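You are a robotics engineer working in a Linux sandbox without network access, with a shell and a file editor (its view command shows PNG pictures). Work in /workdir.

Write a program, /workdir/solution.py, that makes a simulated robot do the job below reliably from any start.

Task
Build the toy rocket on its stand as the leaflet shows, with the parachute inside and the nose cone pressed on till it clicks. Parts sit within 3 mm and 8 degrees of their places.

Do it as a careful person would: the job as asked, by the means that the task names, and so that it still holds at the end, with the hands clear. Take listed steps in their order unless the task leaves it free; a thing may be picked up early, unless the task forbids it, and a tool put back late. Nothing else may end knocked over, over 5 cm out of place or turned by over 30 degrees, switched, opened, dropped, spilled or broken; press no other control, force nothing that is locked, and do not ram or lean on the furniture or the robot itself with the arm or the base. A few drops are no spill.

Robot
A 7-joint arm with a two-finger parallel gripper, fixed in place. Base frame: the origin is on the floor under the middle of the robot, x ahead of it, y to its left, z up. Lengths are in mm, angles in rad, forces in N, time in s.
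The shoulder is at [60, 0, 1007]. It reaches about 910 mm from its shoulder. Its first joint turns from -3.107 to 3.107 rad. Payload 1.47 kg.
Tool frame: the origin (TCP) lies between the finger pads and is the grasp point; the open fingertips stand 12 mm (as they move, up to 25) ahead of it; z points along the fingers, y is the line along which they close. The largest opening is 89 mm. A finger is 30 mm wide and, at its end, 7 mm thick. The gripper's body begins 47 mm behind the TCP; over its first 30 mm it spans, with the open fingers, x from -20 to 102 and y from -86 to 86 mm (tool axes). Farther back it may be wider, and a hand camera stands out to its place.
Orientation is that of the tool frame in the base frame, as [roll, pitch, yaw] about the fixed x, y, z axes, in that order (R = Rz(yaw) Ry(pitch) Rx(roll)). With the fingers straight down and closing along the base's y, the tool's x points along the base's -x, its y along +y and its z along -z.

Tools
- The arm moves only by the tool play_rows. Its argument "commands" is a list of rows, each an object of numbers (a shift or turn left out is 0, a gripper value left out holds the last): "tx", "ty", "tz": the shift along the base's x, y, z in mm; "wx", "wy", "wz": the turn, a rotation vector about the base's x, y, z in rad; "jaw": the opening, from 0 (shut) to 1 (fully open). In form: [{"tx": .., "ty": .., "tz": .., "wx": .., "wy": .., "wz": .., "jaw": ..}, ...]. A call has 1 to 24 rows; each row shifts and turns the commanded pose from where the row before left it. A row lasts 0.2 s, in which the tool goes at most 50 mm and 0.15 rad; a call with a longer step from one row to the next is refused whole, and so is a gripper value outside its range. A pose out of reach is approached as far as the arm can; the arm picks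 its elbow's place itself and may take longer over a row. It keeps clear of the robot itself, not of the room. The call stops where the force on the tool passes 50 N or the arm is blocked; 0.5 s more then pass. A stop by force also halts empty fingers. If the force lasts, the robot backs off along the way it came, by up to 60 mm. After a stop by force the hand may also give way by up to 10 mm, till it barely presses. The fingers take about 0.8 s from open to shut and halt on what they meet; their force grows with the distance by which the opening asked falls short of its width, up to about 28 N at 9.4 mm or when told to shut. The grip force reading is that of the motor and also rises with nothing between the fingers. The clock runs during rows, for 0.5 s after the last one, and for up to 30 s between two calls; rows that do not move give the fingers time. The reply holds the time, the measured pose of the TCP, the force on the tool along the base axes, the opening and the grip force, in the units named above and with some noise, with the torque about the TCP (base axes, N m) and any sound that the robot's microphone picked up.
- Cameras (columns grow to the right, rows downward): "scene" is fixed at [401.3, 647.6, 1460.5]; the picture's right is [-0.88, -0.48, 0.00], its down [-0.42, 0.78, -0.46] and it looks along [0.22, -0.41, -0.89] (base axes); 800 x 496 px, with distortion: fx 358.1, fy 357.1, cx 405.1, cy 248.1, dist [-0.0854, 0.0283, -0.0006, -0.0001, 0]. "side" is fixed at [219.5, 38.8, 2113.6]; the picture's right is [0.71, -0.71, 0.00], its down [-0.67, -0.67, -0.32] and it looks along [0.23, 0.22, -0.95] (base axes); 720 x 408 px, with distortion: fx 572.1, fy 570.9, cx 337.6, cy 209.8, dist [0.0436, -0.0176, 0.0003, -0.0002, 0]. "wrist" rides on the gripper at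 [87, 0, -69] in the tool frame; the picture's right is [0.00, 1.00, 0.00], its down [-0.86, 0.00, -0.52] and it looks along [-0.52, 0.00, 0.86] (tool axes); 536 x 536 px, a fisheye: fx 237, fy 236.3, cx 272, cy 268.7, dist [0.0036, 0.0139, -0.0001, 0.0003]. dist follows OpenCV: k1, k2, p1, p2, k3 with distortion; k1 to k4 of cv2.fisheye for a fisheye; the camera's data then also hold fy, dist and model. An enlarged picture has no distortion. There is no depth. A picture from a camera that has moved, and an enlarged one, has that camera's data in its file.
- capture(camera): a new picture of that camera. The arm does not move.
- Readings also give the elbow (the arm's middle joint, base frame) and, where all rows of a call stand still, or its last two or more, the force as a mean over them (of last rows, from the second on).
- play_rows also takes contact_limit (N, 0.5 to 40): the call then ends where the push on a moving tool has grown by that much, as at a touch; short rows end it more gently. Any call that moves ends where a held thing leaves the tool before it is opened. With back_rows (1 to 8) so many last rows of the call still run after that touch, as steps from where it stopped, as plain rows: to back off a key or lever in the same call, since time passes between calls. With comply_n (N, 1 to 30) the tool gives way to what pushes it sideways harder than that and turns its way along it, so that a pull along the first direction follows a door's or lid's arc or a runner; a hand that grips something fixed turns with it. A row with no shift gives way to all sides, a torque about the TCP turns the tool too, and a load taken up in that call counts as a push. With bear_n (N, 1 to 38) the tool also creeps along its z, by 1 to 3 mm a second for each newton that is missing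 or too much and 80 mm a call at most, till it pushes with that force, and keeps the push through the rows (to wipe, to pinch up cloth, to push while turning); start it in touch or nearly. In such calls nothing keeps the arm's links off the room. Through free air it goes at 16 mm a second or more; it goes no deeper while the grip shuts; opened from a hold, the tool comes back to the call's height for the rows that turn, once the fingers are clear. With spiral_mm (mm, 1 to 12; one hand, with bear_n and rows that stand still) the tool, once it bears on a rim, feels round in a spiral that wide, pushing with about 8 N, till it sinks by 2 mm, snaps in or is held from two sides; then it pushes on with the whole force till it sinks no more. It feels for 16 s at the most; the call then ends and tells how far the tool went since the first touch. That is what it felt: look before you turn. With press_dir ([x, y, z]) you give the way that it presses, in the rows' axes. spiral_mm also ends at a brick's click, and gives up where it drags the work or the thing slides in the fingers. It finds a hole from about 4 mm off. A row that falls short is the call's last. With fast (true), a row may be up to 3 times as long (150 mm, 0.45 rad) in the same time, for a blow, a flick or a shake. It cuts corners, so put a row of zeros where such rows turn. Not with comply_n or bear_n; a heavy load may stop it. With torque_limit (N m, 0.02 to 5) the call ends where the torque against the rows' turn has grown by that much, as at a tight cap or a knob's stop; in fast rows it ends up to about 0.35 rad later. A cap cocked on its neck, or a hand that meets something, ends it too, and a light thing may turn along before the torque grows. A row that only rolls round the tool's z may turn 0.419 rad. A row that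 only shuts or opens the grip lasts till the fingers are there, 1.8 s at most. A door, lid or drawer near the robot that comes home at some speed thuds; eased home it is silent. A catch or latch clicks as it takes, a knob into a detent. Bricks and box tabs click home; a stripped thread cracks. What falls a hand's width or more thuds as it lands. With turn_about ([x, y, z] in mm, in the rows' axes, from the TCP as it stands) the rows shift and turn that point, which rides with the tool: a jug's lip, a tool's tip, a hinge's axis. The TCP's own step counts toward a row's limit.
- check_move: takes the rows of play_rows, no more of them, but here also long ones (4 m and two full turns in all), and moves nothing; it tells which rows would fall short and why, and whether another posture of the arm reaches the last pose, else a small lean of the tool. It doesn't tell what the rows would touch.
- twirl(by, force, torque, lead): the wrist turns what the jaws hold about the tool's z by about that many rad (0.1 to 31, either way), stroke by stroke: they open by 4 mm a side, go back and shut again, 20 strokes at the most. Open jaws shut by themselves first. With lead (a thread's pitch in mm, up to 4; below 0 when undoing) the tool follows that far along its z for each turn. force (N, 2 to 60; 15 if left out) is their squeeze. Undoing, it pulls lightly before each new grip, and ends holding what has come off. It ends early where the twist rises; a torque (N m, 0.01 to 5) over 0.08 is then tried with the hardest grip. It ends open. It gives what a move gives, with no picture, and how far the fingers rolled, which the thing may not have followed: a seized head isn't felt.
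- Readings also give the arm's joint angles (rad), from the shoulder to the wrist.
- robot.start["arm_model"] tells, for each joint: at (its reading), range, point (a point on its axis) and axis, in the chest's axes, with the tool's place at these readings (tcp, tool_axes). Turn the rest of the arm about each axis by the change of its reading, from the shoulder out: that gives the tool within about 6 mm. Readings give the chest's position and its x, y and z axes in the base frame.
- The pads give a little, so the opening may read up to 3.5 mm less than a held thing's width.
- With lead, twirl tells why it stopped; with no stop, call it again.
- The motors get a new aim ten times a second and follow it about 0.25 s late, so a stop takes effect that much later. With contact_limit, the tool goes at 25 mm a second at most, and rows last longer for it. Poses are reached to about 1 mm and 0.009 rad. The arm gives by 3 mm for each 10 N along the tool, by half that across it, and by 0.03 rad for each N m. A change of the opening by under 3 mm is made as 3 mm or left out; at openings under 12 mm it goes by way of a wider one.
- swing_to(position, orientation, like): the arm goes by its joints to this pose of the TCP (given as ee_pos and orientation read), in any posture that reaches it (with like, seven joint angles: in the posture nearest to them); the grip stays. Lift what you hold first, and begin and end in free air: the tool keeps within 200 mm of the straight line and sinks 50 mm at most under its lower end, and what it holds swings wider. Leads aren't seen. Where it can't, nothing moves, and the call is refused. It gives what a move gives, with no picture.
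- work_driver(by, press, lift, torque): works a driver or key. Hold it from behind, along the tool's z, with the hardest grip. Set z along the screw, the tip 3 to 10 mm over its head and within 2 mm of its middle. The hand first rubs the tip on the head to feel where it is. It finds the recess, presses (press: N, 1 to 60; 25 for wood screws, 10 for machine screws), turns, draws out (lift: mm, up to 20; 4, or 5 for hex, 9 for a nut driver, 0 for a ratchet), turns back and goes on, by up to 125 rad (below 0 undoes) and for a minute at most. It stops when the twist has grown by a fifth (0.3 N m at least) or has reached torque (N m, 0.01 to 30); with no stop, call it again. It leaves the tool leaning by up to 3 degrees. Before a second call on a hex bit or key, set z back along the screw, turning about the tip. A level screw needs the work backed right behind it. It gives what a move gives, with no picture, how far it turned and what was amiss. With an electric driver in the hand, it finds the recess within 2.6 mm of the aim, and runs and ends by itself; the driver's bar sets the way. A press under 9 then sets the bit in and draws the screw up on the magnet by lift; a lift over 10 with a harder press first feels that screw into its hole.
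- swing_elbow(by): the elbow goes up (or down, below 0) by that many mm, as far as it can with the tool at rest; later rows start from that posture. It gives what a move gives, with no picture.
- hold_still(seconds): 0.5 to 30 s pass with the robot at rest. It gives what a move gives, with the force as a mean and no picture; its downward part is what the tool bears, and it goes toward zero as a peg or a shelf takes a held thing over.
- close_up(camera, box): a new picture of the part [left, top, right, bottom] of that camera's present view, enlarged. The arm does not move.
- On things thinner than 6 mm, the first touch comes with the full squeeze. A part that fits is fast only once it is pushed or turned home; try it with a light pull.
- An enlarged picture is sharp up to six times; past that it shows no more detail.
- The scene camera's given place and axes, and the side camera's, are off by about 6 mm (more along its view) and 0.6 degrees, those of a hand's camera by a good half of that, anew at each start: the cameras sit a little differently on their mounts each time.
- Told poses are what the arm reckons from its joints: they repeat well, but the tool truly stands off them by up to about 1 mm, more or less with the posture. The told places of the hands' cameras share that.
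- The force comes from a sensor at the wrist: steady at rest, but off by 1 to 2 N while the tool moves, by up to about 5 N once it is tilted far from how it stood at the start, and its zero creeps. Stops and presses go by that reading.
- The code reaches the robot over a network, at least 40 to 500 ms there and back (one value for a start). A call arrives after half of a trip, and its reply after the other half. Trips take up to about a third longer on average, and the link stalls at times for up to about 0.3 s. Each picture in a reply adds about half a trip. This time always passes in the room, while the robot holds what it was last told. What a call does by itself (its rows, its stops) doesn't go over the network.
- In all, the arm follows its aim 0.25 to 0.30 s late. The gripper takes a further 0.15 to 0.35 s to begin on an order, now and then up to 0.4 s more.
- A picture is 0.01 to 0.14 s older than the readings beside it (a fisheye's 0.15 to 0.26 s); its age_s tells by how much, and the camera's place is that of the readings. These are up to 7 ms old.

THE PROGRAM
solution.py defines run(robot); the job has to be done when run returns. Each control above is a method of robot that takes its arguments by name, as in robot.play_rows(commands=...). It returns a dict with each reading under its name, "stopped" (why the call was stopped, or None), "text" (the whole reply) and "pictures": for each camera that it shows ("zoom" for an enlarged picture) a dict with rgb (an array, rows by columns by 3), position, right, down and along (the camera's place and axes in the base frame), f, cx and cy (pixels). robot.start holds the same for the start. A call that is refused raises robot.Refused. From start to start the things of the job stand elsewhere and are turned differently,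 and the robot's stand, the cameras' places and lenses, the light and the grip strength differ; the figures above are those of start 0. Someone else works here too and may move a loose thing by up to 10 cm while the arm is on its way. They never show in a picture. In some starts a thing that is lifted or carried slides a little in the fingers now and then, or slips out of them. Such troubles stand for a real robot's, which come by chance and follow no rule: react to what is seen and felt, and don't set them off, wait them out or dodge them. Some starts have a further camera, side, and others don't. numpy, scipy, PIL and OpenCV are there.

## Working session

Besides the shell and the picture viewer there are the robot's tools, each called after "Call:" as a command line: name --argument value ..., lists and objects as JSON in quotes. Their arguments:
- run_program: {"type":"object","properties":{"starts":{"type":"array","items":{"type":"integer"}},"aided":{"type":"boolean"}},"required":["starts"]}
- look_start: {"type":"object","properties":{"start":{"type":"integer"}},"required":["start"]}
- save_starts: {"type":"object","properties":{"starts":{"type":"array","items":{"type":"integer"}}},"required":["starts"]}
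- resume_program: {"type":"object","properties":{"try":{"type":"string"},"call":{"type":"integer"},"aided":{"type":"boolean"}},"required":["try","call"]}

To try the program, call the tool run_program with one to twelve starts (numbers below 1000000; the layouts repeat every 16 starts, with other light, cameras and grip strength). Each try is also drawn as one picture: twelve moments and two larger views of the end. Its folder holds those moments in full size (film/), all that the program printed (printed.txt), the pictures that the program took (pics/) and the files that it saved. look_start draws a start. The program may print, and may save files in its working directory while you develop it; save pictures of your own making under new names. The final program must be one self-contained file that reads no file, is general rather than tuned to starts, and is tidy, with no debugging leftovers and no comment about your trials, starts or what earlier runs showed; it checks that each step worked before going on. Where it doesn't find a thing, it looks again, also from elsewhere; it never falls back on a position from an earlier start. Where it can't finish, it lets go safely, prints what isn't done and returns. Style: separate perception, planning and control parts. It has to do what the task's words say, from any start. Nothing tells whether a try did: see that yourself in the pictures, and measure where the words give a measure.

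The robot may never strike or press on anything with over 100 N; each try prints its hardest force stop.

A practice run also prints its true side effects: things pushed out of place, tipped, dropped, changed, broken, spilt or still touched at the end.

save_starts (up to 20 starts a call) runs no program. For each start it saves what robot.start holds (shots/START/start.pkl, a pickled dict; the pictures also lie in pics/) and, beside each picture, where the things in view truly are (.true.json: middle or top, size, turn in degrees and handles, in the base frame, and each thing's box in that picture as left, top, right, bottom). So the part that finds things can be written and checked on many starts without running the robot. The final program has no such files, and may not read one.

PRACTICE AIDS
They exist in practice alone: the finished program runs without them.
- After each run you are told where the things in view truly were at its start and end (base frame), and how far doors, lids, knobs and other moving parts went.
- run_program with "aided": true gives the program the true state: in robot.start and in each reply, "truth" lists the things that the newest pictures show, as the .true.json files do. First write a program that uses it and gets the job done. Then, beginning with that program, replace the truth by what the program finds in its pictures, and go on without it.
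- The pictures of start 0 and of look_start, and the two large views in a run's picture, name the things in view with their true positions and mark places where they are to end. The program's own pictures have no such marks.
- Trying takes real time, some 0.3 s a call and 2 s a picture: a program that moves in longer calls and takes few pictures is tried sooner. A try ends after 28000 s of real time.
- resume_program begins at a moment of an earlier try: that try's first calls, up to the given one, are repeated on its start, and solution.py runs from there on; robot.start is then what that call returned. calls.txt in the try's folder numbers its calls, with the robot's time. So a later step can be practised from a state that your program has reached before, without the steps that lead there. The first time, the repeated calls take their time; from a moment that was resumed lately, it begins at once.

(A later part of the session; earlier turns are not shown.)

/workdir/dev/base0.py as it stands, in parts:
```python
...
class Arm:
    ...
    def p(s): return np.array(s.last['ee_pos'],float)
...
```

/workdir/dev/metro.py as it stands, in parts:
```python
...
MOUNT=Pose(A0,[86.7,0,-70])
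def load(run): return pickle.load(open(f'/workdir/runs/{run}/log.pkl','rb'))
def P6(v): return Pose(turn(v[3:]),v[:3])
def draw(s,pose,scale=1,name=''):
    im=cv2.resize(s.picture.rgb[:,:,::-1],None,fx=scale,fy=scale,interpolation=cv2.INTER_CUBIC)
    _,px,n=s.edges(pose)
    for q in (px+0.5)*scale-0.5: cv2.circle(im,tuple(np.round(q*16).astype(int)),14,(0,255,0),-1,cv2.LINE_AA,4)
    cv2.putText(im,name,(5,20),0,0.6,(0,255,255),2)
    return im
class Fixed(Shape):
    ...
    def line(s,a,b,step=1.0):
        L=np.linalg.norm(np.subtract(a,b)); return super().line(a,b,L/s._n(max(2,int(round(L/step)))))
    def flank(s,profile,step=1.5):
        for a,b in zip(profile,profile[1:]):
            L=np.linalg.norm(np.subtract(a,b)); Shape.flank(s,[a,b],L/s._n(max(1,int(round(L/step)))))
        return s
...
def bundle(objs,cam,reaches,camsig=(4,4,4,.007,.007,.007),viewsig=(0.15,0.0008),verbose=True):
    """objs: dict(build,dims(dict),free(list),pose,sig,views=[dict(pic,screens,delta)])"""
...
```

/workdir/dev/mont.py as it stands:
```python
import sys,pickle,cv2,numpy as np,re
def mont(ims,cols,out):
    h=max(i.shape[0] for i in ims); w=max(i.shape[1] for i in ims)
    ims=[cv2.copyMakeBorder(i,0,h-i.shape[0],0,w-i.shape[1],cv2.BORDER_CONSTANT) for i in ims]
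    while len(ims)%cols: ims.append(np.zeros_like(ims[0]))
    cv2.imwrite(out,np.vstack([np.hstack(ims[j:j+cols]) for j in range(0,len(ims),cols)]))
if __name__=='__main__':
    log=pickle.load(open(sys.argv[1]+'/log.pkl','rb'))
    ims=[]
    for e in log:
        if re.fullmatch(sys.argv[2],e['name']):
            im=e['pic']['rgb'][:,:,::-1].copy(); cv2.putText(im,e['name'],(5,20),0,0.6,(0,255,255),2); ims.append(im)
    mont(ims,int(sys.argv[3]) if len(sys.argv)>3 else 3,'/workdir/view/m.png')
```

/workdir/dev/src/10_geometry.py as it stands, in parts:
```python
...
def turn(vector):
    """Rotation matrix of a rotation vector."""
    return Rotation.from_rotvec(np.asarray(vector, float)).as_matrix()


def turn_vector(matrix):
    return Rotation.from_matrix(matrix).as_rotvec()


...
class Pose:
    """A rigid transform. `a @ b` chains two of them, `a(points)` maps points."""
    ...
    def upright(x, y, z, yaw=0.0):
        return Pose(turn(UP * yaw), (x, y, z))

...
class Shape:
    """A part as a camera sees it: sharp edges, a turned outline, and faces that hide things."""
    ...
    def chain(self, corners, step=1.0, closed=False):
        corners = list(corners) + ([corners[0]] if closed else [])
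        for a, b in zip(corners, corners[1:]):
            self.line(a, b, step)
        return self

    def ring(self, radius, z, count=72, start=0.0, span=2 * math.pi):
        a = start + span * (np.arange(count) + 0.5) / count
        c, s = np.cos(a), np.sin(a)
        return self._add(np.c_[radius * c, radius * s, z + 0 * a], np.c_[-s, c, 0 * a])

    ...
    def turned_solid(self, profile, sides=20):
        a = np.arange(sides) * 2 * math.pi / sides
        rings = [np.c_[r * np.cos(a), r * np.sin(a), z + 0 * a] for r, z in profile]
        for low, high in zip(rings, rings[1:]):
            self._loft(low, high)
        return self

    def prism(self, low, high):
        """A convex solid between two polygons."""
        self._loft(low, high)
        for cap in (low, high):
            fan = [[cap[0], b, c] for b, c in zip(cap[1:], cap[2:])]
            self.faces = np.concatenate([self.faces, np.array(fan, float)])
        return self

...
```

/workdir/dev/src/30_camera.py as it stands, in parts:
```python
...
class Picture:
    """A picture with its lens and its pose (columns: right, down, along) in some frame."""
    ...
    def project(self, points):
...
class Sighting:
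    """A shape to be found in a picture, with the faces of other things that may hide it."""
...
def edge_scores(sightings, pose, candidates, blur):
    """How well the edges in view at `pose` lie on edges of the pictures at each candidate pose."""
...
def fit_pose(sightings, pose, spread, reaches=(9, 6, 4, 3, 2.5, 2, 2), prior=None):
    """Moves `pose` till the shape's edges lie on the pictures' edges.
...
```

View /workdir/view/m.png

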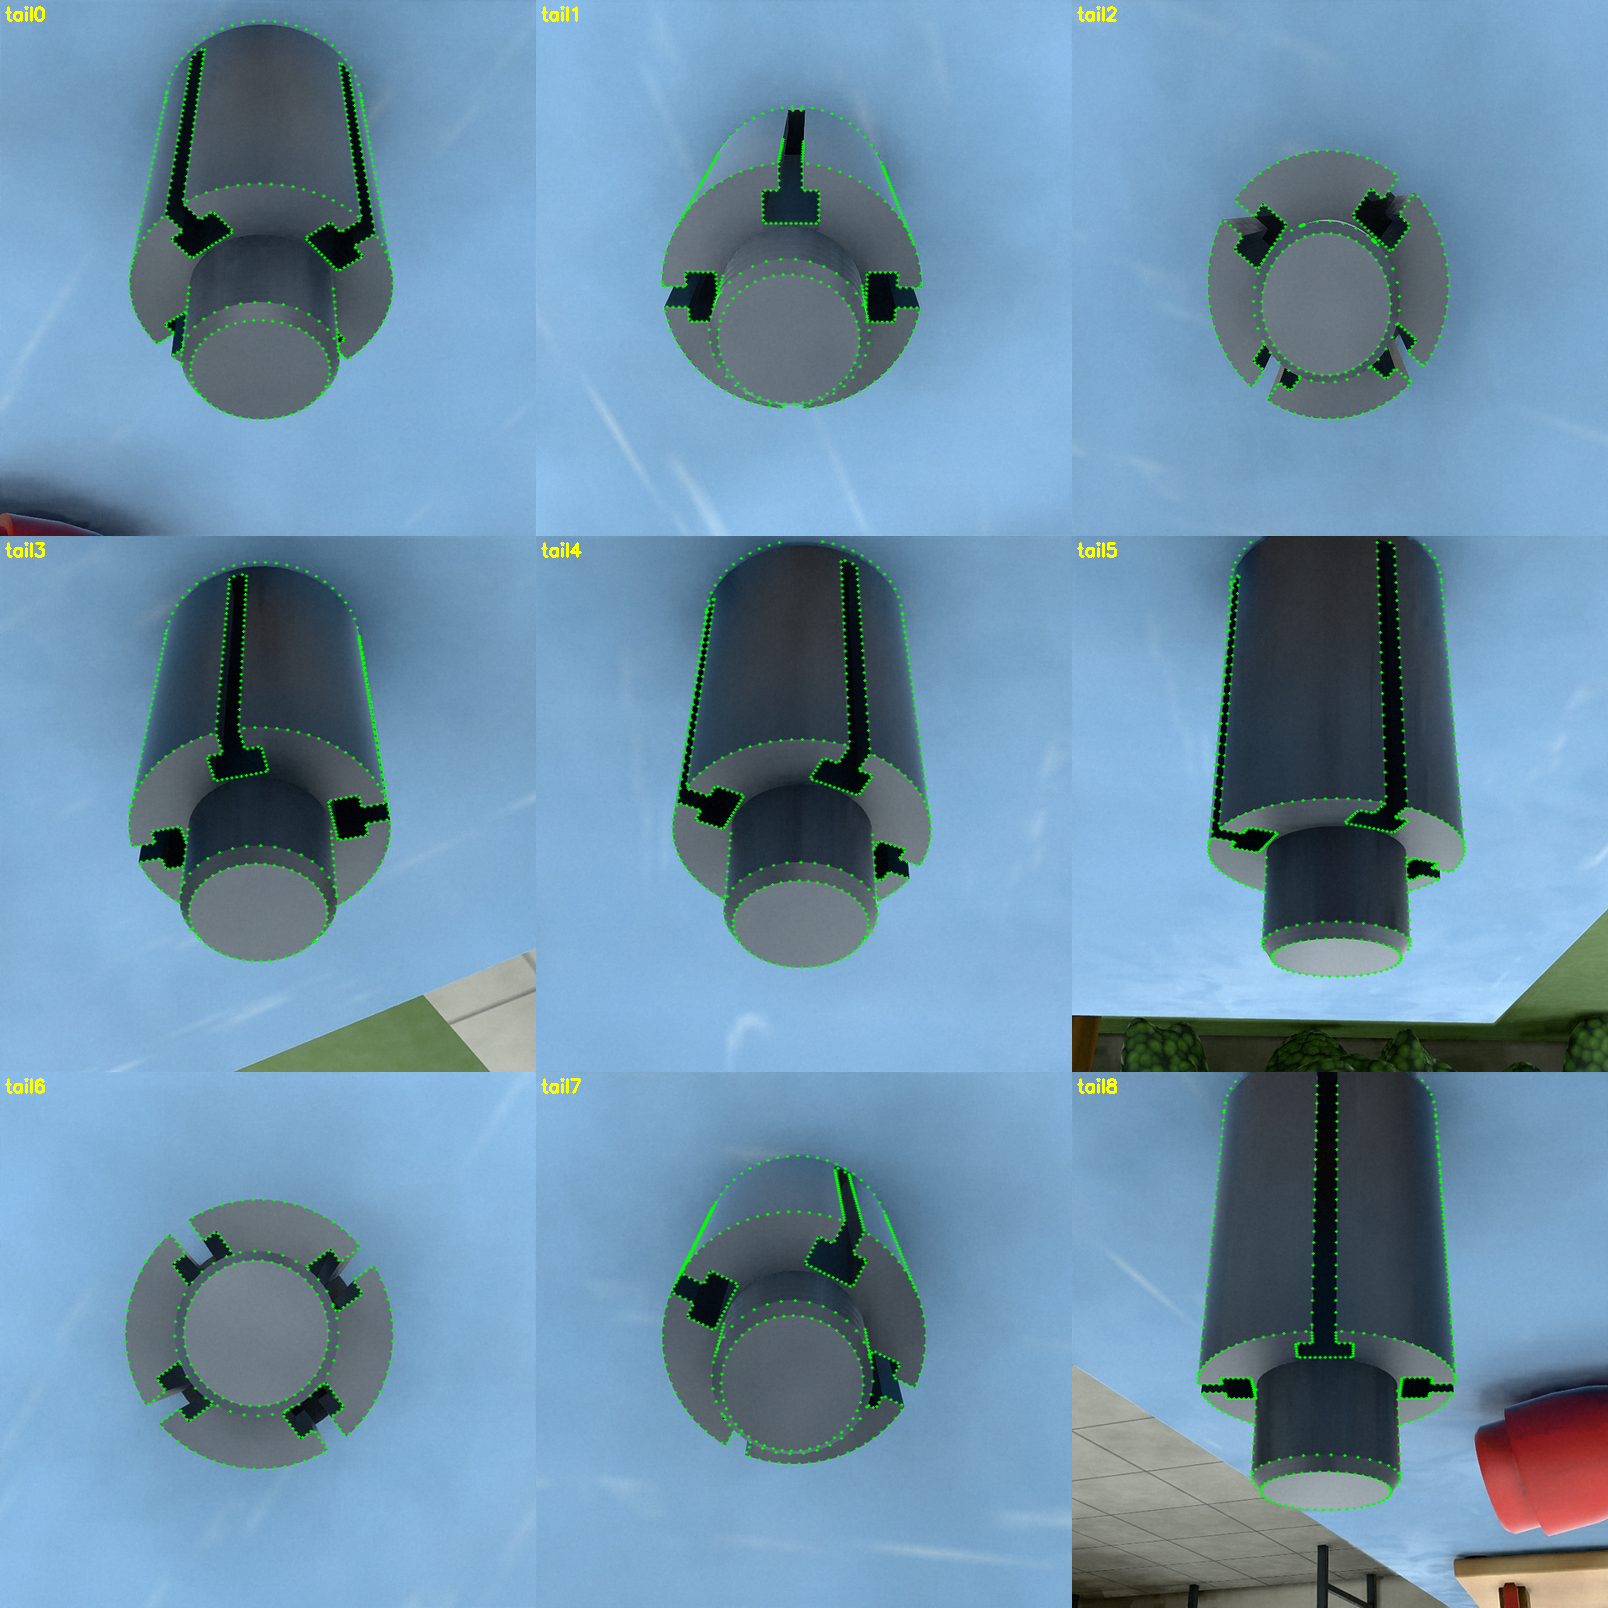

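```bash
cd /workdir/dev; cat >> metro.py <<'EOF'
def fin(s,t,w,H,p,x1,L,h2,cz,cw,ct):
    # origin: foot of the bar's inner face, x outwards
    for y in (-1,1):
        s.chain([(t,y*p,H),(x1,y*p,H),(L,y*p,h2),(L,y*p,0),(t,y*p,0)],1.0)
        s.chain([(t,y*p,H),(t,y*w,H),(0,y*w,H),(0,y*w,cz),(ct,y*cw,0)],1.0)
        s.chain([(t,y*w,H),(t,y*w,cz),(t-ct,y*cw,0)],1.0)
    s.line((0,-w,H),(0,w,H)).line((ct,-cw,0),(ct,cw,0)).line((L,-p,h2),(L,p,h2)).line((L,-p,0),(L,p,0))
    side=lambda y:[(t,y,0),(L,y,0),(L,y,h2),(x1,y,H),(t,y,H)]
    s.prism(side(-p+.02),side(p-.02))
    return s.box((0.02,t-.02),(-w+.02,w-.02),(cz,H))
def tube(s,R,H,ri,zr,zb,Rt,zt):
    s.ring(R,0,60).ring(R,zr,60).ring(R,zb,60).ring(R,H,80).ring(ri,H,80).flank([(R,0),(R,H)],2)
    return s.turned_solid([(0,0),(R-.1,0),(R-.1,H),(0,H)],32)
def nose(s,rp,rb,zb,zs,**rs):
    zz=[0,5,10,15,20,25,30,35,40,45,50,54,57,59]
    prof=[(rs[f'r{i}'],zs+z) for i,z in enumerate(zz)]
    s.ring(rb,0,60).ring(prof[0][0],zs,72).flank([(rb,0),(rp,zb),(rp,zs)],1.0).flank(prof,1.0)
    return s.turned_solid([(0,0),(rb-.1,0),(rp-.1,zb),(rp-.1,zs)]+[(r-.1,z) for r,z in prof]+[(0,zs+60)],32)
def chute(s,R,H,Rb,z1,z2,Rt):
    s.ring(Rt,0,40).ring(Rt,H,60).ring(Rb,z1,40).ring(Rb,z2,40).flank([(R,2),(R,H-2)],2)
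    return s.turned_solid([(0,0),(R-.3,0),(R-.3,H),(0,H)],32)
EOF
cat > m2.py <<'EOF'
from metro import *
log=load('006_start3')
V=lambda pat,**k:[dict(pic=e['pic'],name=e['name'],**k) for e in log if re.fullmatch(pat,e['name'])]
T=dict(name='tail',build=tail,dims=dict(R=21,H=56,rs=11.5,zc=71,rt=10,Z=73,a=12,b=17,w=4.25,n=1.75,z0=4),free=[],pose=Pose.upright(245.7,430.5,740,np.radians(-155.55)),sig=[2,2,.5,1e-4,1e-4,.05],views=V('tail.*|spigot'))
cam=bundle([T],[2.07,1.7,5.3,-.003,-.0058,.0005],[9,6,4,3,2],verbose=False); print(cam)
S=dict(name='stand',build=stand,dims=dict(R=60,h=10,rh=17,hh=22,p=4,zp=51,t=2.5,Z=56,R2=58.5,h2=8),free=[],pose=Pose.upright(473,423,740,np.radians(48)),sig=[2,2,.5,1e-4,1e-4,.05],views=V('stand.*|peg.*'))
S['free']=list(S['dims']); T['free']=list(T['dims'])
B=dict(name='tube',build=tube,dims=dict(R=21,H=95,ri=18,zr=16,zb=85,Rt=21,zt=1),free=['R','H','ri','zr','zb'],pose=Pose.upright(338,542,740,0),sig=[2,2,.5,1e-4,1e-4,1e-4],views=V('tube.*'))
C=dict(name='chute',build=chute,dims=dict(R=15,H=62,Rb=16,z1=28,z2=34,Rt=14),free=['R','H','Rb','z1','z2','Rt'],pose=Pose.upright(521,233,740,0),sig=[2,2,.5,1e-4,1e-4,1e-4],views=V('chute.*'))
y=np.radians(-50)
fp=Pose.upright(505,101,752,y)@Pose(None,[-24,0,0])
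ch=Shape().box((14,38),(-8,8),(0,10)); ch=fp(ch.faces)
F=dict(name='fin',build=fin,dims=dict(t=4.5,w=4,H=51,p=1.5,x1=12,L=48,h2=16,cz=2,cw=3,ct=1),free=[],pose=fp,sig=[2,2,1,.03,.03,.05],views=V('fin\d',screens=[ch]))
for o in (S,B,C,F):
    if o is F: bundle([o],cam,[15,12,9,6,6],camsig=[1e3]*6,verbose=False) if 0 else None
    bundle([T,o],cam,[14,12,9,6,6],verbose=False)
F['free']=list(F['dims'])
cam=bundle([T,S,B,C,F],cam,[6,6,4,4,3,3,2,2])
mont([draw(v['s'],o['pose'],1,v['name']) for o,ii in ((S,(0,5,8)),(B,(0,)),(C,(0,)),(F,(0,1,2,5))) for v in [o['views'][i] for i in ii]],3,'/workdir/view/m.png')
pickle.dump(cam,open('m2.pkl','wb'))
EOF
time python3 m2.py | tail -9
```

```text
3 inl 0.911 med 0.221 [2.114 1.709 4.225] [-2.753 -6.091  0.402]
2 inl 0.911 med 0.212 [2.119 1.702 4.264] [-2.741 -6.113  0.515]
2 inl 0.911 med 0.212 [2.121 1.699 4.272] [-2.73  -6.118  0.544]
cam sd [0.084 0.122 0.196] [0.538 0.552 0.69 ]
tail [245.691 430.557 741.335] [  -0.      -0.001 -155.555] {'R': (20.97, 0.02), 'H': (55.52, 0.19), 'rs': (11.49, 0.02), 'zc': (70.5, 0.2), 'rt': (9.99, 0.02), 'Z': (72.5, 0.2), 'a': (12.05, 0.02), 'b': (16.92, 0.03), 'w': (4.24, 0.02), 'n': (1.74, 0.02), 'z0': (3.46, 0.34)}
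stand [473.45  423.175 740.651] [ 0.001  0.001 47.767] {'R': (59.9, 0.08), 'h': (12.11, 0.46), 'rh': (16.95, 0.03), 'hh': (25.33, 0.46), 'p': (4.0, 0.01), 'zp': (51.75, 0.46), 't': (2.32, 0.03), 'Z': (56.1, 0.46), 'R2': (59.9, 0.08), 'h2': (12.11, 0.46)}
tube [337.794 541.255 740.914] [-0.  0. -0.] {'R': (21.03, 0.04), 'H': (93.99, 0.29), 'ri': (17.89, 0.04), 'zr': (18.34, 0.3), 'zb': (83.5, 0.29)}
chute [521.034 233.491 739.952] [-0. -0. -0.] {'R': (15.54, 0.05), 'H': (62.54, 0.5), 'Rb': (15.61, 0.09), 'z1': (28.21, 0.66), 'z2': (32.49, 0.6), 'Rt': (14.77, 0.06)}
fin [490.719 119.574 752.878] [ -0.004   0.029 -50.469] {'t': (4.12, 0.04), 'w': (3.82, 0.02), 'H': (51.19, 0.17), 'p': (1.46, 0.02), 'x1': (10.44, 0.12), 'L': (47.47, 0.1), 'h2': (19.64, 0.18), 'cz': (2.66, 0.73), 'cw': (2.78, 0.54), 'ct': (1.31, 0.67)}/workdir/dev/m2.py:13: SyntaxWarning: invalid escape sequence '\d'
  F=dict(name='fin',build=fin,dims=dict(t=4.5,w=4,H=51,p=1.5,x1=12,L=48,h2=16,cz=2,cw=3,ct=1),free=[],pose=fp,sig=[2,2,1,.03,.03,.05],views=V('fin\d',screens=[ch]))

real	0m14.485s
user	0m25.452s
sys	0m0.344s
```

View /workdir/view/m.png

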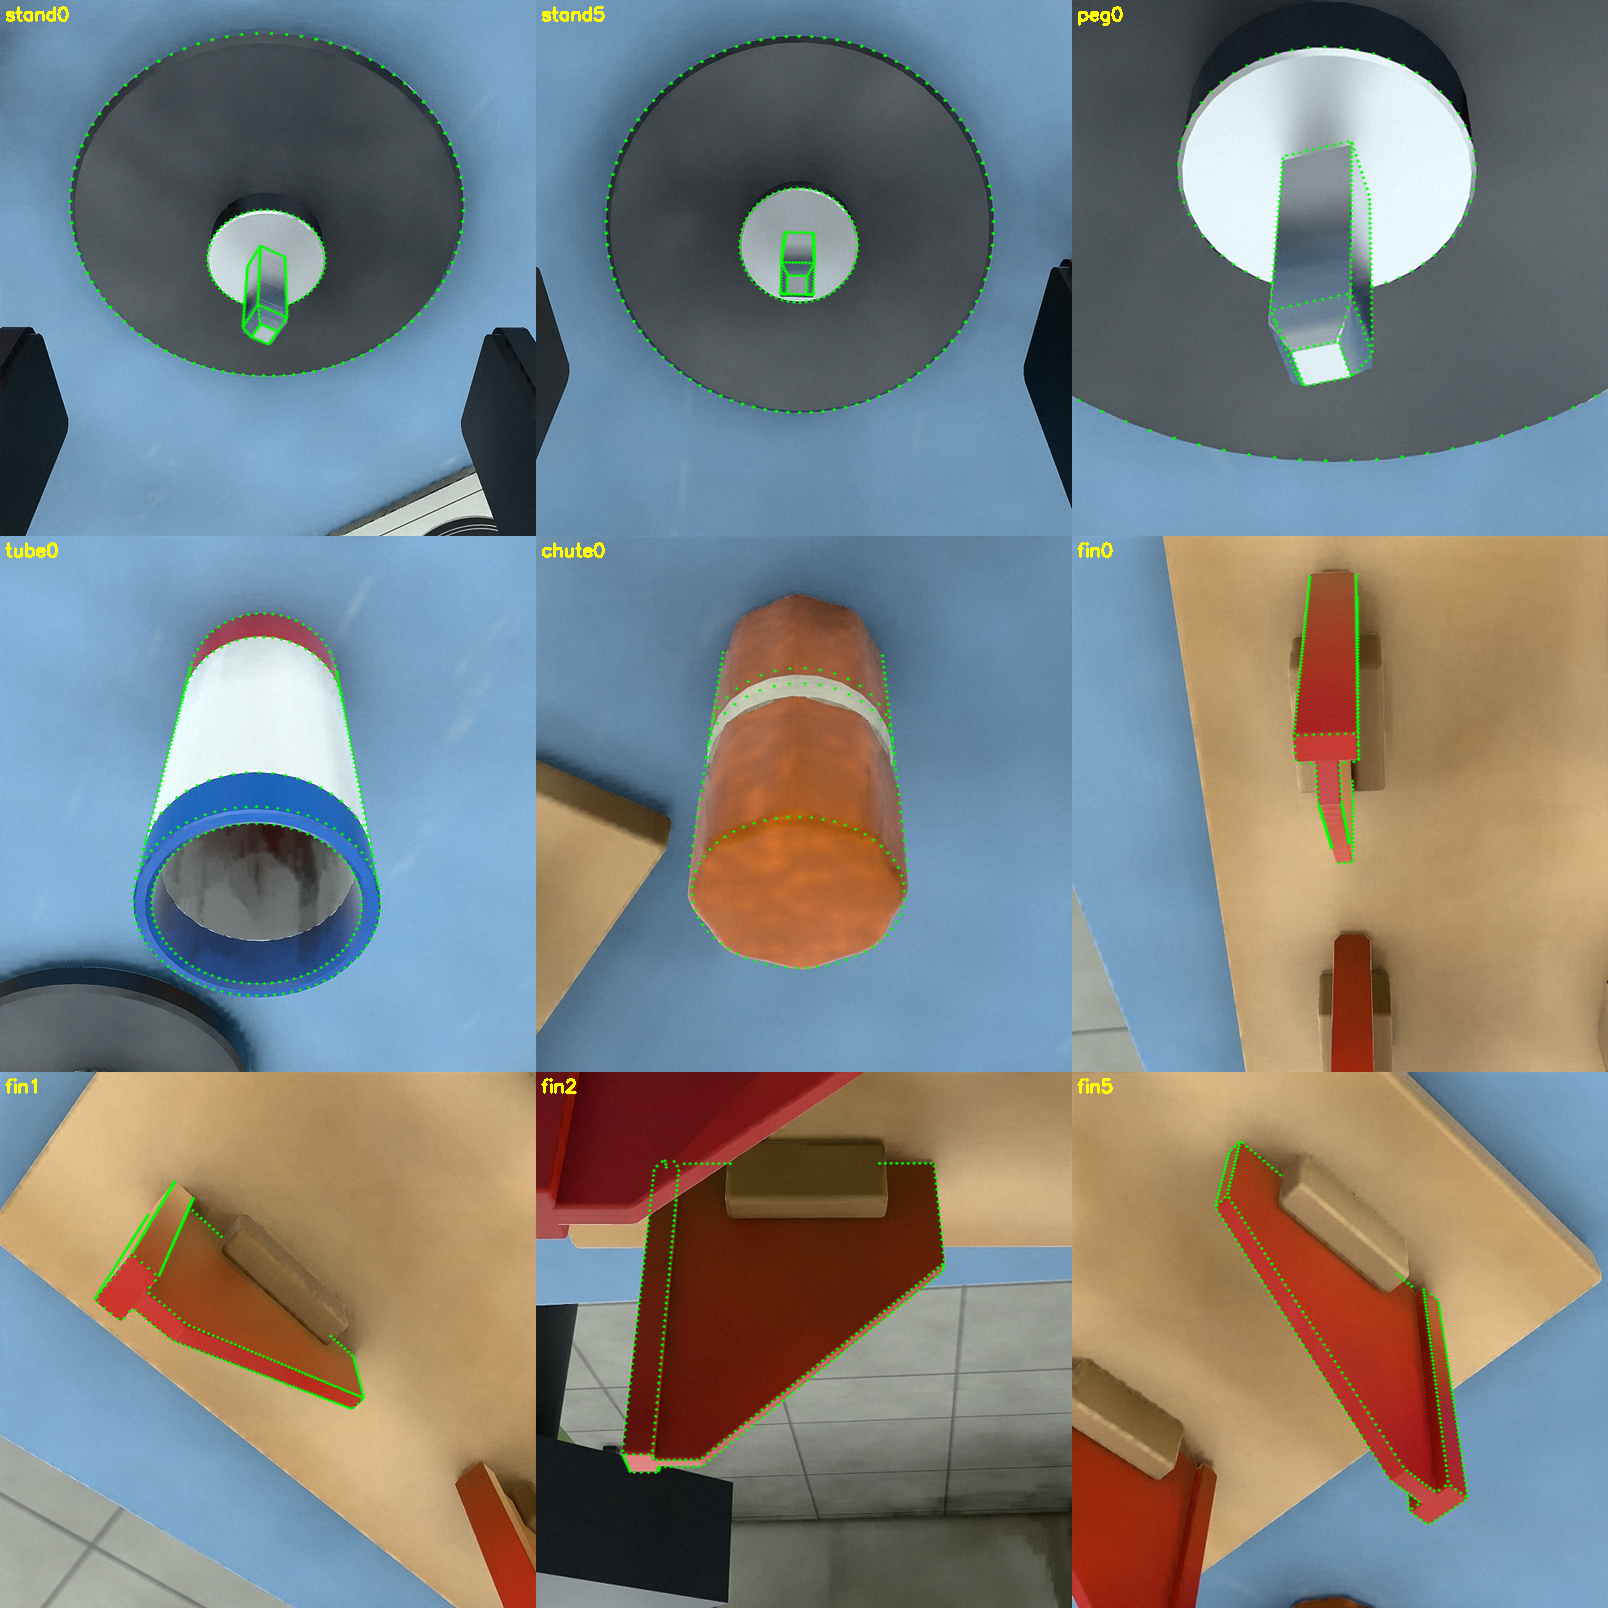

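```bash
cd /workdir/dev; cat >> metro.py <<'EOF'
def stand(s,R,h,rh,hh,p,zp,t,Z,R2,h2,rh2,hh2,zb):
    s.ring(R,h2,100).ring(R2,h,100).ring(rh,hh2,60).ring(rh2,hh,60).ring(R,zb,100).ring(rh,h,40)
    sq=lambda a,z:[(a,a,z),(-a,a,z),(-a,-a,z),(a,-a,z)]
    s.chain(sq(t,Z),0.7,True).chain(sq(p,zp),0.8,True).chain(sq(p,hh),0.8,True)
    for A,B,C in zip(sq(p,hh),sq(p,zp),sq(t,Z)): s.chain([A,B,C],1.0)
    s.prism(sq(p-.05,hh),sq(p-.05,zp)).prism(sq(p-.05,zp),sq(t-.05,Z))
    return s.turned_solid([(0,0),(R-.1,0),(R-.1,h2),(R2-.1,h),(rh-.1,h),(rh-.1,hh2),(rh2-.1,hh),(0,hh)],32)
def tube(s,R,H,ri,zr,zb,Rt,zt,z0,zi):
    s.ring(R,z0,60).ring(R,zr,60).ring(R,zb,60).ring(R,zt,80).ring(Rt,H,80).ring(ri,H,80).ring(ri,zi,60).flank([(R,z0),(R,zt)],2)
    return s.turned_solid([(0,0),(R-.1,0),(R-.1,zt),(Rt-.1,H),(ri+.1,H),(ri+.1,20),(0,20)],32)
def chute(s,R,H,Rb,z1,z2,Rt,z0):
    s.ring(R,z0,40).ring(Rt,H,60).ring(Rb,z1,40).ring(Rb,z2,40).flank([(R,2),(R,H-2)],2)
    return s.turned_solid([(0,z0),(R-.3,z0),(R-.3,H-2),(Rt-.3,H),(0,H)],32)
EOF
cat > m3.py <<'EOF'
from metro import *
log=load('006_start3'); cam=pickle.load(open('m2.pkl','rb'))
V=lambda pat,**k:[dict(pic=e['pic'],name=e['name'],**k) for e in log if re.fullmatch(pat,e['name'])]
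Z=740.8
T=dict(name='tail',build=tail,dims=dict(R=21,H=56,rs=11.5,zc=71,rt=10,Z=73,a=12,b=17,w=4.25,n=1.75,z0=4),free=[],pose=Pose.upright(245.7,430.5,Z,np.radians(-155.55)),sig=[2,2,.5,1e-4,1e-4,.05],views=V('tail.*|spigot'))
S=dict(name='stand',build=stand,dims=dict(R=60,h=14,rh=17,hh=26,p=4,zp=52,t=2.3,Z=56,R2=58,h2=12,rh2=16.2,hh2=25,zb=1),free=[],pose=Pose.upright(473.45,423.2,Z,np.radians(47.8)),sig=[2,2,.01,1e-4,1e-4,.05],views=V('stand.*|peg.*'))
S['free']=list(S['dims'])
B=dict(name='tube',build=tube,dims=dict(R=21,H=95,ri=18,zr=18,zb=83.5,Rt=20,zt=94,z0=0.1,zi=83),free=[],pose=Pose.upright(337.8,541.25,Z,0),sig=[2,2,.01,1e-4,1e-4,1e-4],views=V('tube.*'))
B['free']=list(B['dims'])
C=dict(name='chute',build=chute,dims=dict(R=15.5,H=62,Rb=16,z1=28,z2=34,Rt=14.8,z0=1),free=['R','H','Rb','z1','z2','Rt','z0'],pose=Pose.upright(521,233.5,Z,0),sig=[2,2,.01,1e-4,1e-4,1e-4],views=V('chute.*'))
zz=np.array([0,5,10,15,20,25,30,35,40,45,50,54,57,59])
N=dict(name='nose',build=nose,dims=dict(rp=17.7,rb=16.5,zb=2,zs=14,**{f'r{i}':float(21*(1-(z/60.)**2)**0.65) for i,z in enumerate(zz)}),free=[],sig=[2,2,2,.1,.1,1e-4],views=V('nose.*'))
best=None
for az in np.radians(np.arange(0,360,4)):
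    R=turn(UP*az)@turn([0,np.radians(100),0]); pose=Pose(R,[379,341,759.8])@Pose(None,[0,0,-37])
    ss=[Sighting(nose(Shape(),**N['dims']),Picture(v['pic'],Picture(v['pic']).pose@P6(cam))) for v in N['views']]
    for s,v in zip(ss,N['views']): s.picture.cache=v.setdefault('cache',{})
    sc=edge_scores(ss,pose,[pose],8)[0]
    if best is None or sc>best[0]: best=(sc,az,pose)
print(best[:2]); N['pose']=best[2]
bundle([T,N],cam,[14,12,9,6,6],verbose=False)
N['free']=list(N['dims'])
bundle([T,N],cam,[9,9,6,6],verbose=False)
cam=bundle([T,S,B,C,N],cam,[6,4,4,3,3,2,2])
print('nose axis',N['pose'].axis)
mont([draw(v['s'],o['pose'],1.4,v['name']) for o,ii in ((B,(3,)),(N,(0,1,3))) for v in [o['views'][i] for i in ii]],2,'/workdir/view/m.png')
pickle.dump(cam,open('m3.pkl','wb'))
EOF
time python3 m3.py | tail -8
```

```text
2 inl 0.908 med 0.232 [2.12  1.709 4.007] [-3.409 -6.078  0.528]
cam sd [0.086 0.117 0.138] [0.513 0.574 0.71 ]
tail [245.67  430.559 741.025] [   0.      -0.001 -155.551] {}
stand [473.449 423.182 740.8  ] [ 0.001  0.001 47.645] {'R': (59.93, 0.06), 'h': (14.24, 0.2), 'rh': (16.93, 0.03), 'hh': (26.26, 0.19), 'p': (4.01, 0.01), 'zp': (51.85, 0.19), 't': (2.33, 0.03), 'Z': (56.18, 0.18), 'R2': (57.95, 0.06), 'h2': (12.17, 0.2), 'rh2': (16.4, 0.03), 'hh2': (25.35, 0.19), 'zb': (3.93, 0.37)}
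tube [337.845 541.264 740.8  ] [-0.     0.001  0.   ] {'R': (20.99, 0.03), 'H': (95.31, 0.18), 'ri': (17.76, 0.05), 'zr': (18.62, 0.26), 'zb': (83.76, 0.2), 'Rt': (20.54, 0.04), 'zt': (94.9, 0.18), 'z0': (0.76, 0.29), 'zi': (83.65, 0.21)}
chute [521.076 233.463 740.8  ] [-0. -0.  0.] {'R': (15.57, 0.05), 'H': (61.96, 0.21), 'Rb': (15.16, 0.15), 'z1': (28.5, 0.28), 'z2': (32.58, 0.69), 'Rt': (14.75, 0.07), 'z0': (2.35, 0.34)}
nose [354.294 314.454 766.292] [-178.35    80.211 -131.982] {'rp': (17.48, 0.07), 'rb': (16.04, 0.14), 'zb': (1.8, 0.29), 'zs': (12.0, 0.06), 'r0': (20.95, 0.08), 'r1': (20.97, 0.09), 'r2': (20.98, 0.09), 'r3': (21.08, 0.09), 'r4': (20.61, 0.08), 'r5': (20.04, 0.09), 'r6': (19.22, 0.1), 'r7': (17.77, 0.1), 'r8': (16.5, 0.1), 'r9': (14.45, 0.11), 'r10': (11.91, 0.11), 'r11': (9.88, 0.15), 'r12': (7.06, 0.18), 'r13': (5.35, 0.21)}
nose axis [ 0.68   0.713 -0.17 ]
real	0m8.812s
user	0m17.017s
sys	0m0.356s
```

View /workdir/view/m.png

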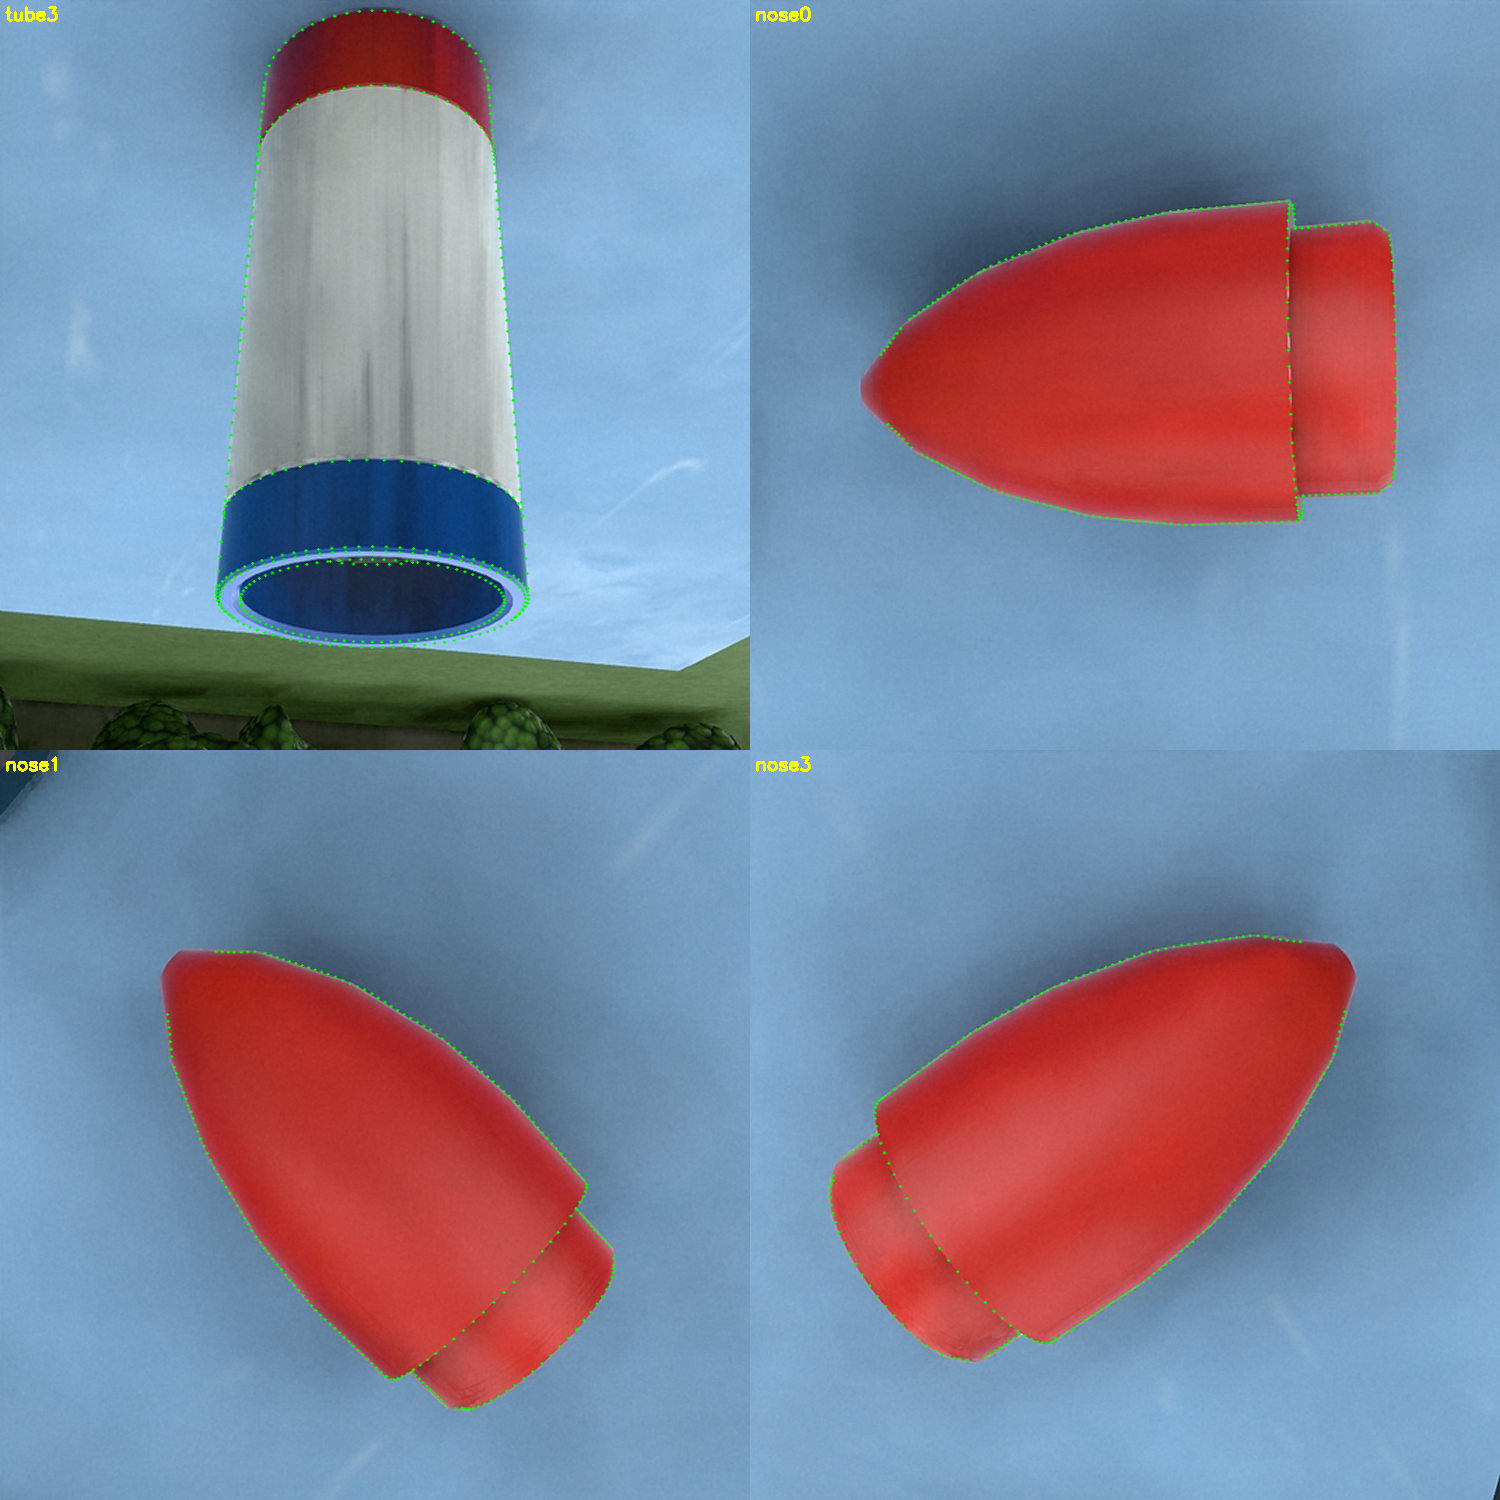

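```bash
cd /workdir/dev; cat > m4.py <<'EOF'
from metro import *
log=load('006_start3'); cam=pickle.load(open('m3.pkl','rb'))
E={e['name']:e for e in log}
ims=[]
for n in ('finger1.0_1','finger0.5_-1','finger0.25_0','finger0.0_0'):
    e=E[n]; p=Picture(e['pic'],MOUNT@P6(cam))
    im=(255*(p.rgb[:,:,::-1]/255.)**0.45).astype(np.uint8); im=cv2.resize(im,None,fx=1.5,fy=1.5,interpolation=cv2.INTER_CUBIC)
    w=e['width']/2; sg=-1 if n.endswith('-1') else 1
    for z in range(-30,31,10):
        a,b=p.project(np.array([[15,sg*w,z],[15,sg*(w+20),z]]))*1.5
        cv2.line(im,tuple(a.astype(int)),tuple(b.astype(int)),(0,255,0),1); cv2.putText(im,str(z),tuple(b.astype(int)),0,.5,(0,0,255),1)
    for y in (0,7,15):
        a,b=p.project(np.array([[15,sg*(w+y),-30],[15,sg*(w+y),30]]))*1.5
        cv2.line(im,tuple(a.astype(int)),tuple(b.astype(int)),(0,255,255),1)
    ims.append(im); print(n,e['width'])
mont(ims,2,'/workdir/view/m.png')
EOF
python3 m4.py
```

```text
finger1.0_1 88.8
finger0.5_-1 44.9
finger0.25_0 22.1
finger0.0_0 0.0
```

View /workdir/view/m.png

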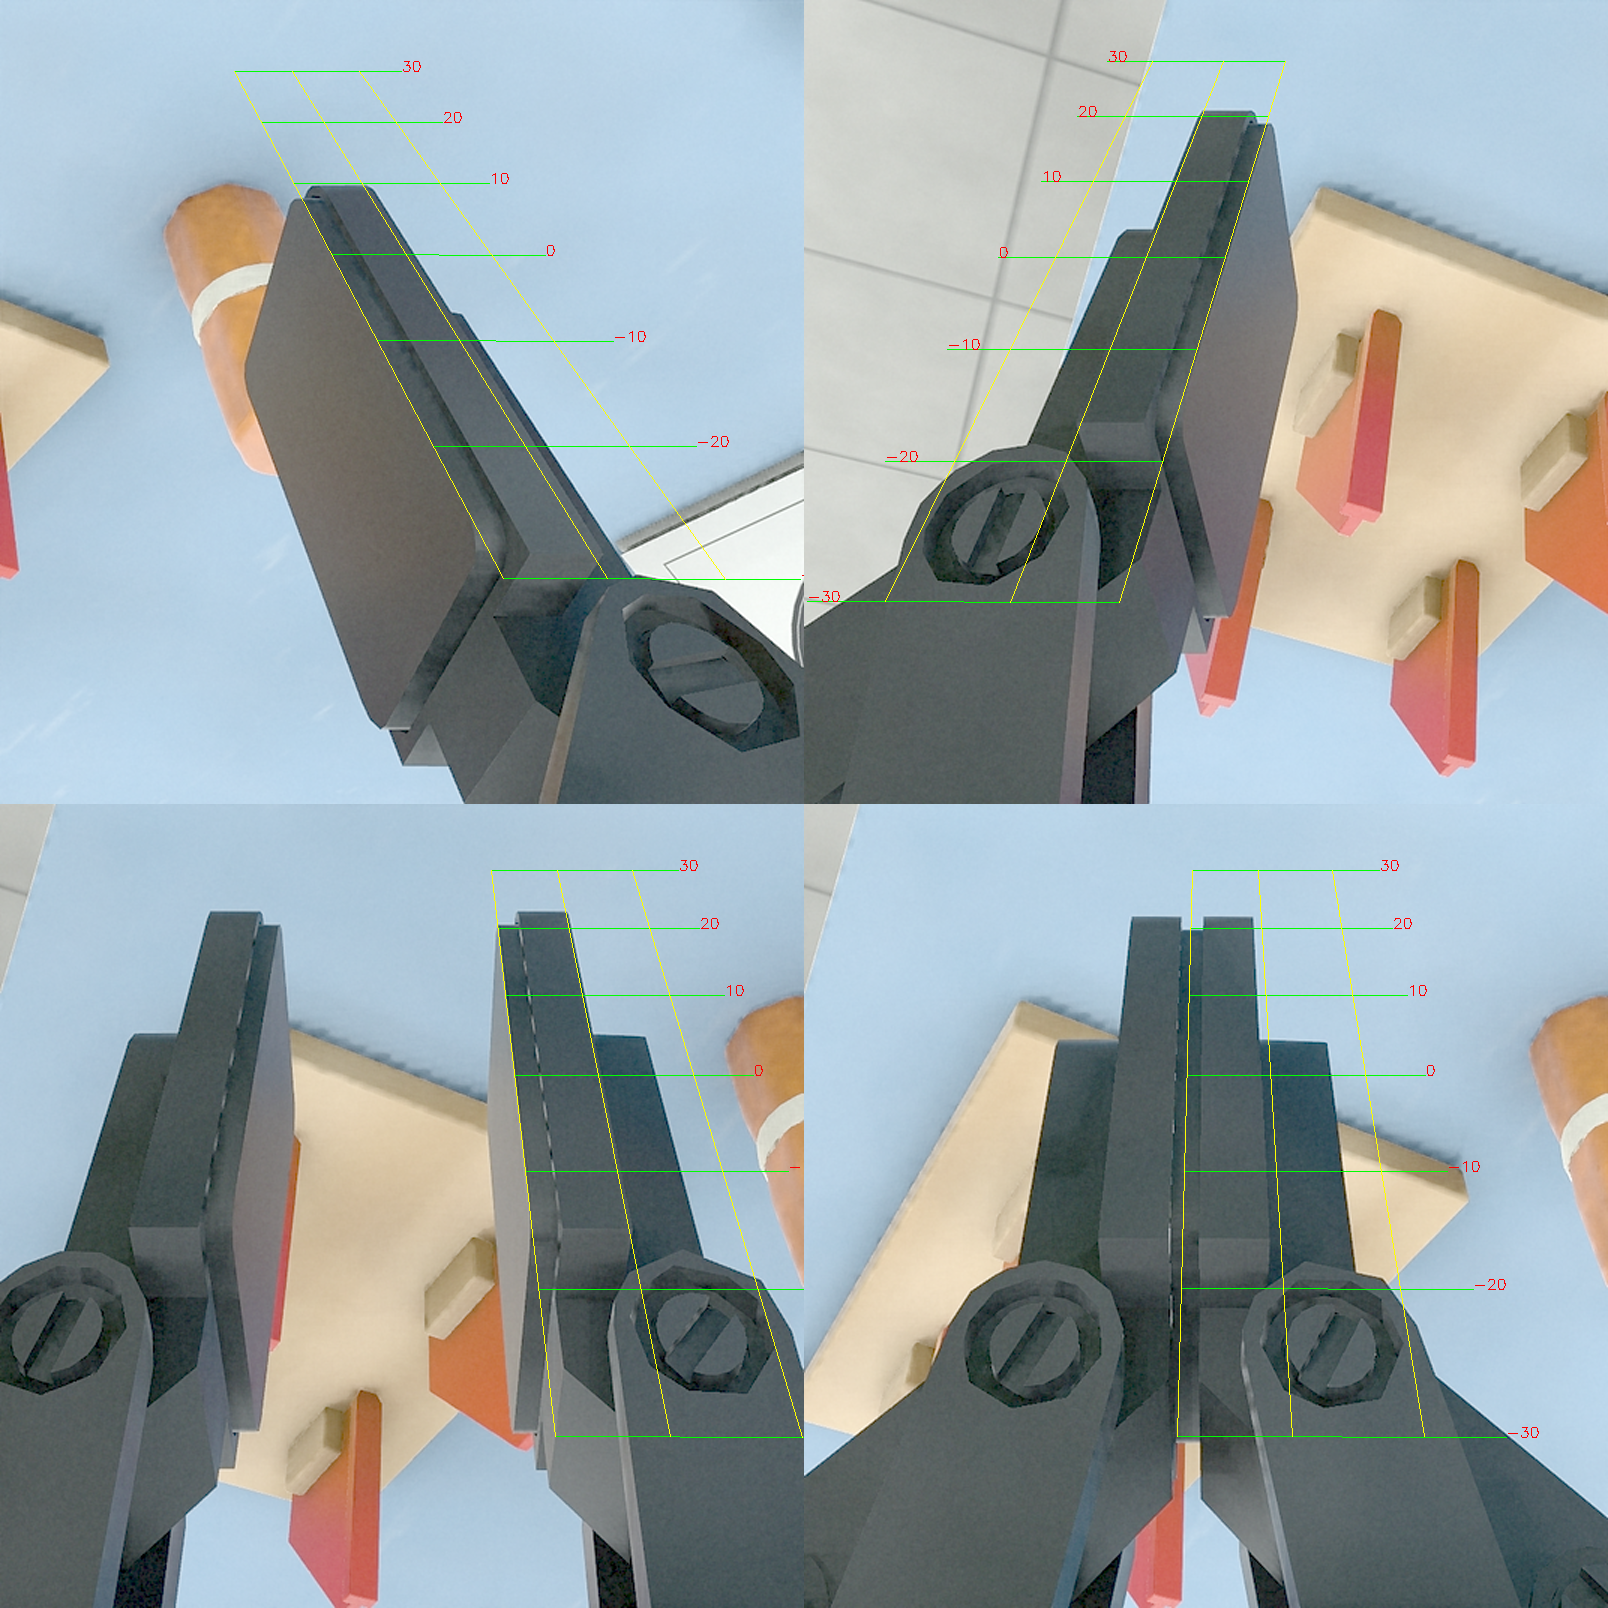

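```bash
cd /workdir/dev; cat >> metro.py <<'EOF'
def fingers(s,c,xs,ys,zs,xp,xq,zp,zq,xb,yb,zb,yp,width):
    d=math.sqrt(55**2-(width/2-c)**2)-55
    for g in (-1,1):
        T=lambda pts:[(x,g*(width/2+y),z+d) for x,y,z in pts]
        s.chain(T([(xs,2.2,zs),(xs,ys-.3,zs)]),0.5).chain(T([(xs,ys,zs-3),(xs,ys,zb+1.5)]),0.7)
        s.chain(T([(xb,yb,zb-2),(xb,yb,-14)]),0.7).chain(T([(xb,ys+2,zb),(xb,yb-.5,zb)]),0.5)
        s.chain(T([(xp-2,yp,zp),(-xp+2,yp,zp)]),0.7).chain(T([(-xq,yp,zp-2),(-xq,yp,zq+2)]),0.7)
        y=sorted((g*(width/2+1.6),g*(width/2+ys-.1))); s.box((-xs+.1,xs-.1),y,(-15+d,zs-.1+d))
        y=sorted((g*(width/2+yp+.1),g*(width/2+1.6))); s.box((-xq+.1,xq-.1),y,(zq+d,zp-.1+d))
    return s
EOF
cat > m5.py <<'EOF'
from metro import *
log=load('006_start3'); cam=pickle.load(open('m3.pkl','rb'))
V=lambda pat,**k:[dict(pic=e['pic'],name=e['name'],**k) for e in log if re.fullmatch(pat,e['name'])]
Z=740.9
T=dict(name='tail',build=tail,dims=dict(R=21,H=56,rs=11.5,zc=71,rt=10,Z=73,a=12,b=17,w=4.25,n=1.75,z0=4),free=[],pose=Pose.upright(245.7,430.5,Z,np.radians(-155.55)),sig=[2,2,.5,1e-4,1e-4,.05],views=V('tail.*|spigot'))
S=dict(name='stand',build=stand,dims=dict(R=60,h=14,rh=17,hh=26,p=4,zp=51.7,t=2.33,Z=56,R2=58,h2=12,rh2=16.4,hh2=25.2,zb=3.7),free=[],pose=Pose.upright(473.45,423.2,Z,np.radians(47.7)),sig=[2,2,.5,1e-4,1e-4,.05],views=V('stand.*|peg.*'))
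G=dict(name='fingers',tool=True,build=fingers,dims=dict(c=9,xs=15,ys=7.3,zs=22.5,xp=14,xq=14,zp=22,zq=-18,xb=10,yb=15.5,zb=9.5,yp=0),pose=Pose(),sig=[1e-3,.3,1e-3,1e-3,1e-5,1e-3],views=[dict(pic=e['pic'],name=e['name'],args=dict(width=e['width'])) for e in log if re.fullmatch(r'finger(1|0\.[257]).*',e['name'])])
G['free']=['c','xs','ys','zs','xq','zp','xb','yb','zb','yp']
cam=bundle([T,S,G],cam,[12,12,9,6,6,4,4,3,3,2,2])
mont([draw(v['s'],G['pose'],1,v['name']) for v in G['views'][:6]],3,'/workdir/view/m.png')
print(cam)
for pat in ('finger1.*',r'finger(1|0\.5).*',r'finger0\.5.*'):
    ss=[Sighting(fingers(Shape(),**G['dims'],**v['args']),Picture(v['pic'],MOUNT@P6(cam))) for v in G['views'] if re.fullmatch(pat,v['name'])]
    p,sh=fit_pose(ss,G['pose'],[4,4,4,.007,.007,.007]); print(pat,p.p,turn_vector(p.R)*1000,sh)
EOF
time python3 m5.py | tail -9
```

```text
2 inl 0.929 med 0.206 [2.162 1.699 3.935] [-3.346 -6.29   0.653]
cam sd [0.091 0.109 0.133] [0.435 0.578 0.673]
tail [245.681 430.569 741.047] [   0.      -0.001 -155.56 ] {}
stand [473.442 423.189 740.941] [ 0.001  0.001 47.892] {}
fingers [-0.     0.035  0.   ] [-0.021  0.     0.022] {'c': (9.16, 0.14), 'xs': (16.25, 0.18), 'ys': (6.88, 0.09), 'zs': (21.16, 0.28), 'xq': (14.2, 0.12), 'zp': (22.35, 0.21), 'xb': (8.26, 0.13), 'yb': (13.83, 0.07), 'zb': (12.15, 0.21), 'yp': (-0.06, 0.03)}
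[ 2.162  1.699  3.935 -0.003 -0.006  0.001]
finger1.* [-0.06   0.045  0.031] [-0.273 -0.961  0.801] 0.9633699633699634
finger(1|0\.5).* [-0.003  0.032  0.004] [-0.557  1.094  0.287] 0.9640287769784173
finger0\.5.* [ 0.095  0.04  -0.104] [-0.145 -0.735  0.817] 0.9611307420494699
real	0m4.551s
user	0m8.645s
sys	0m0.212s
```

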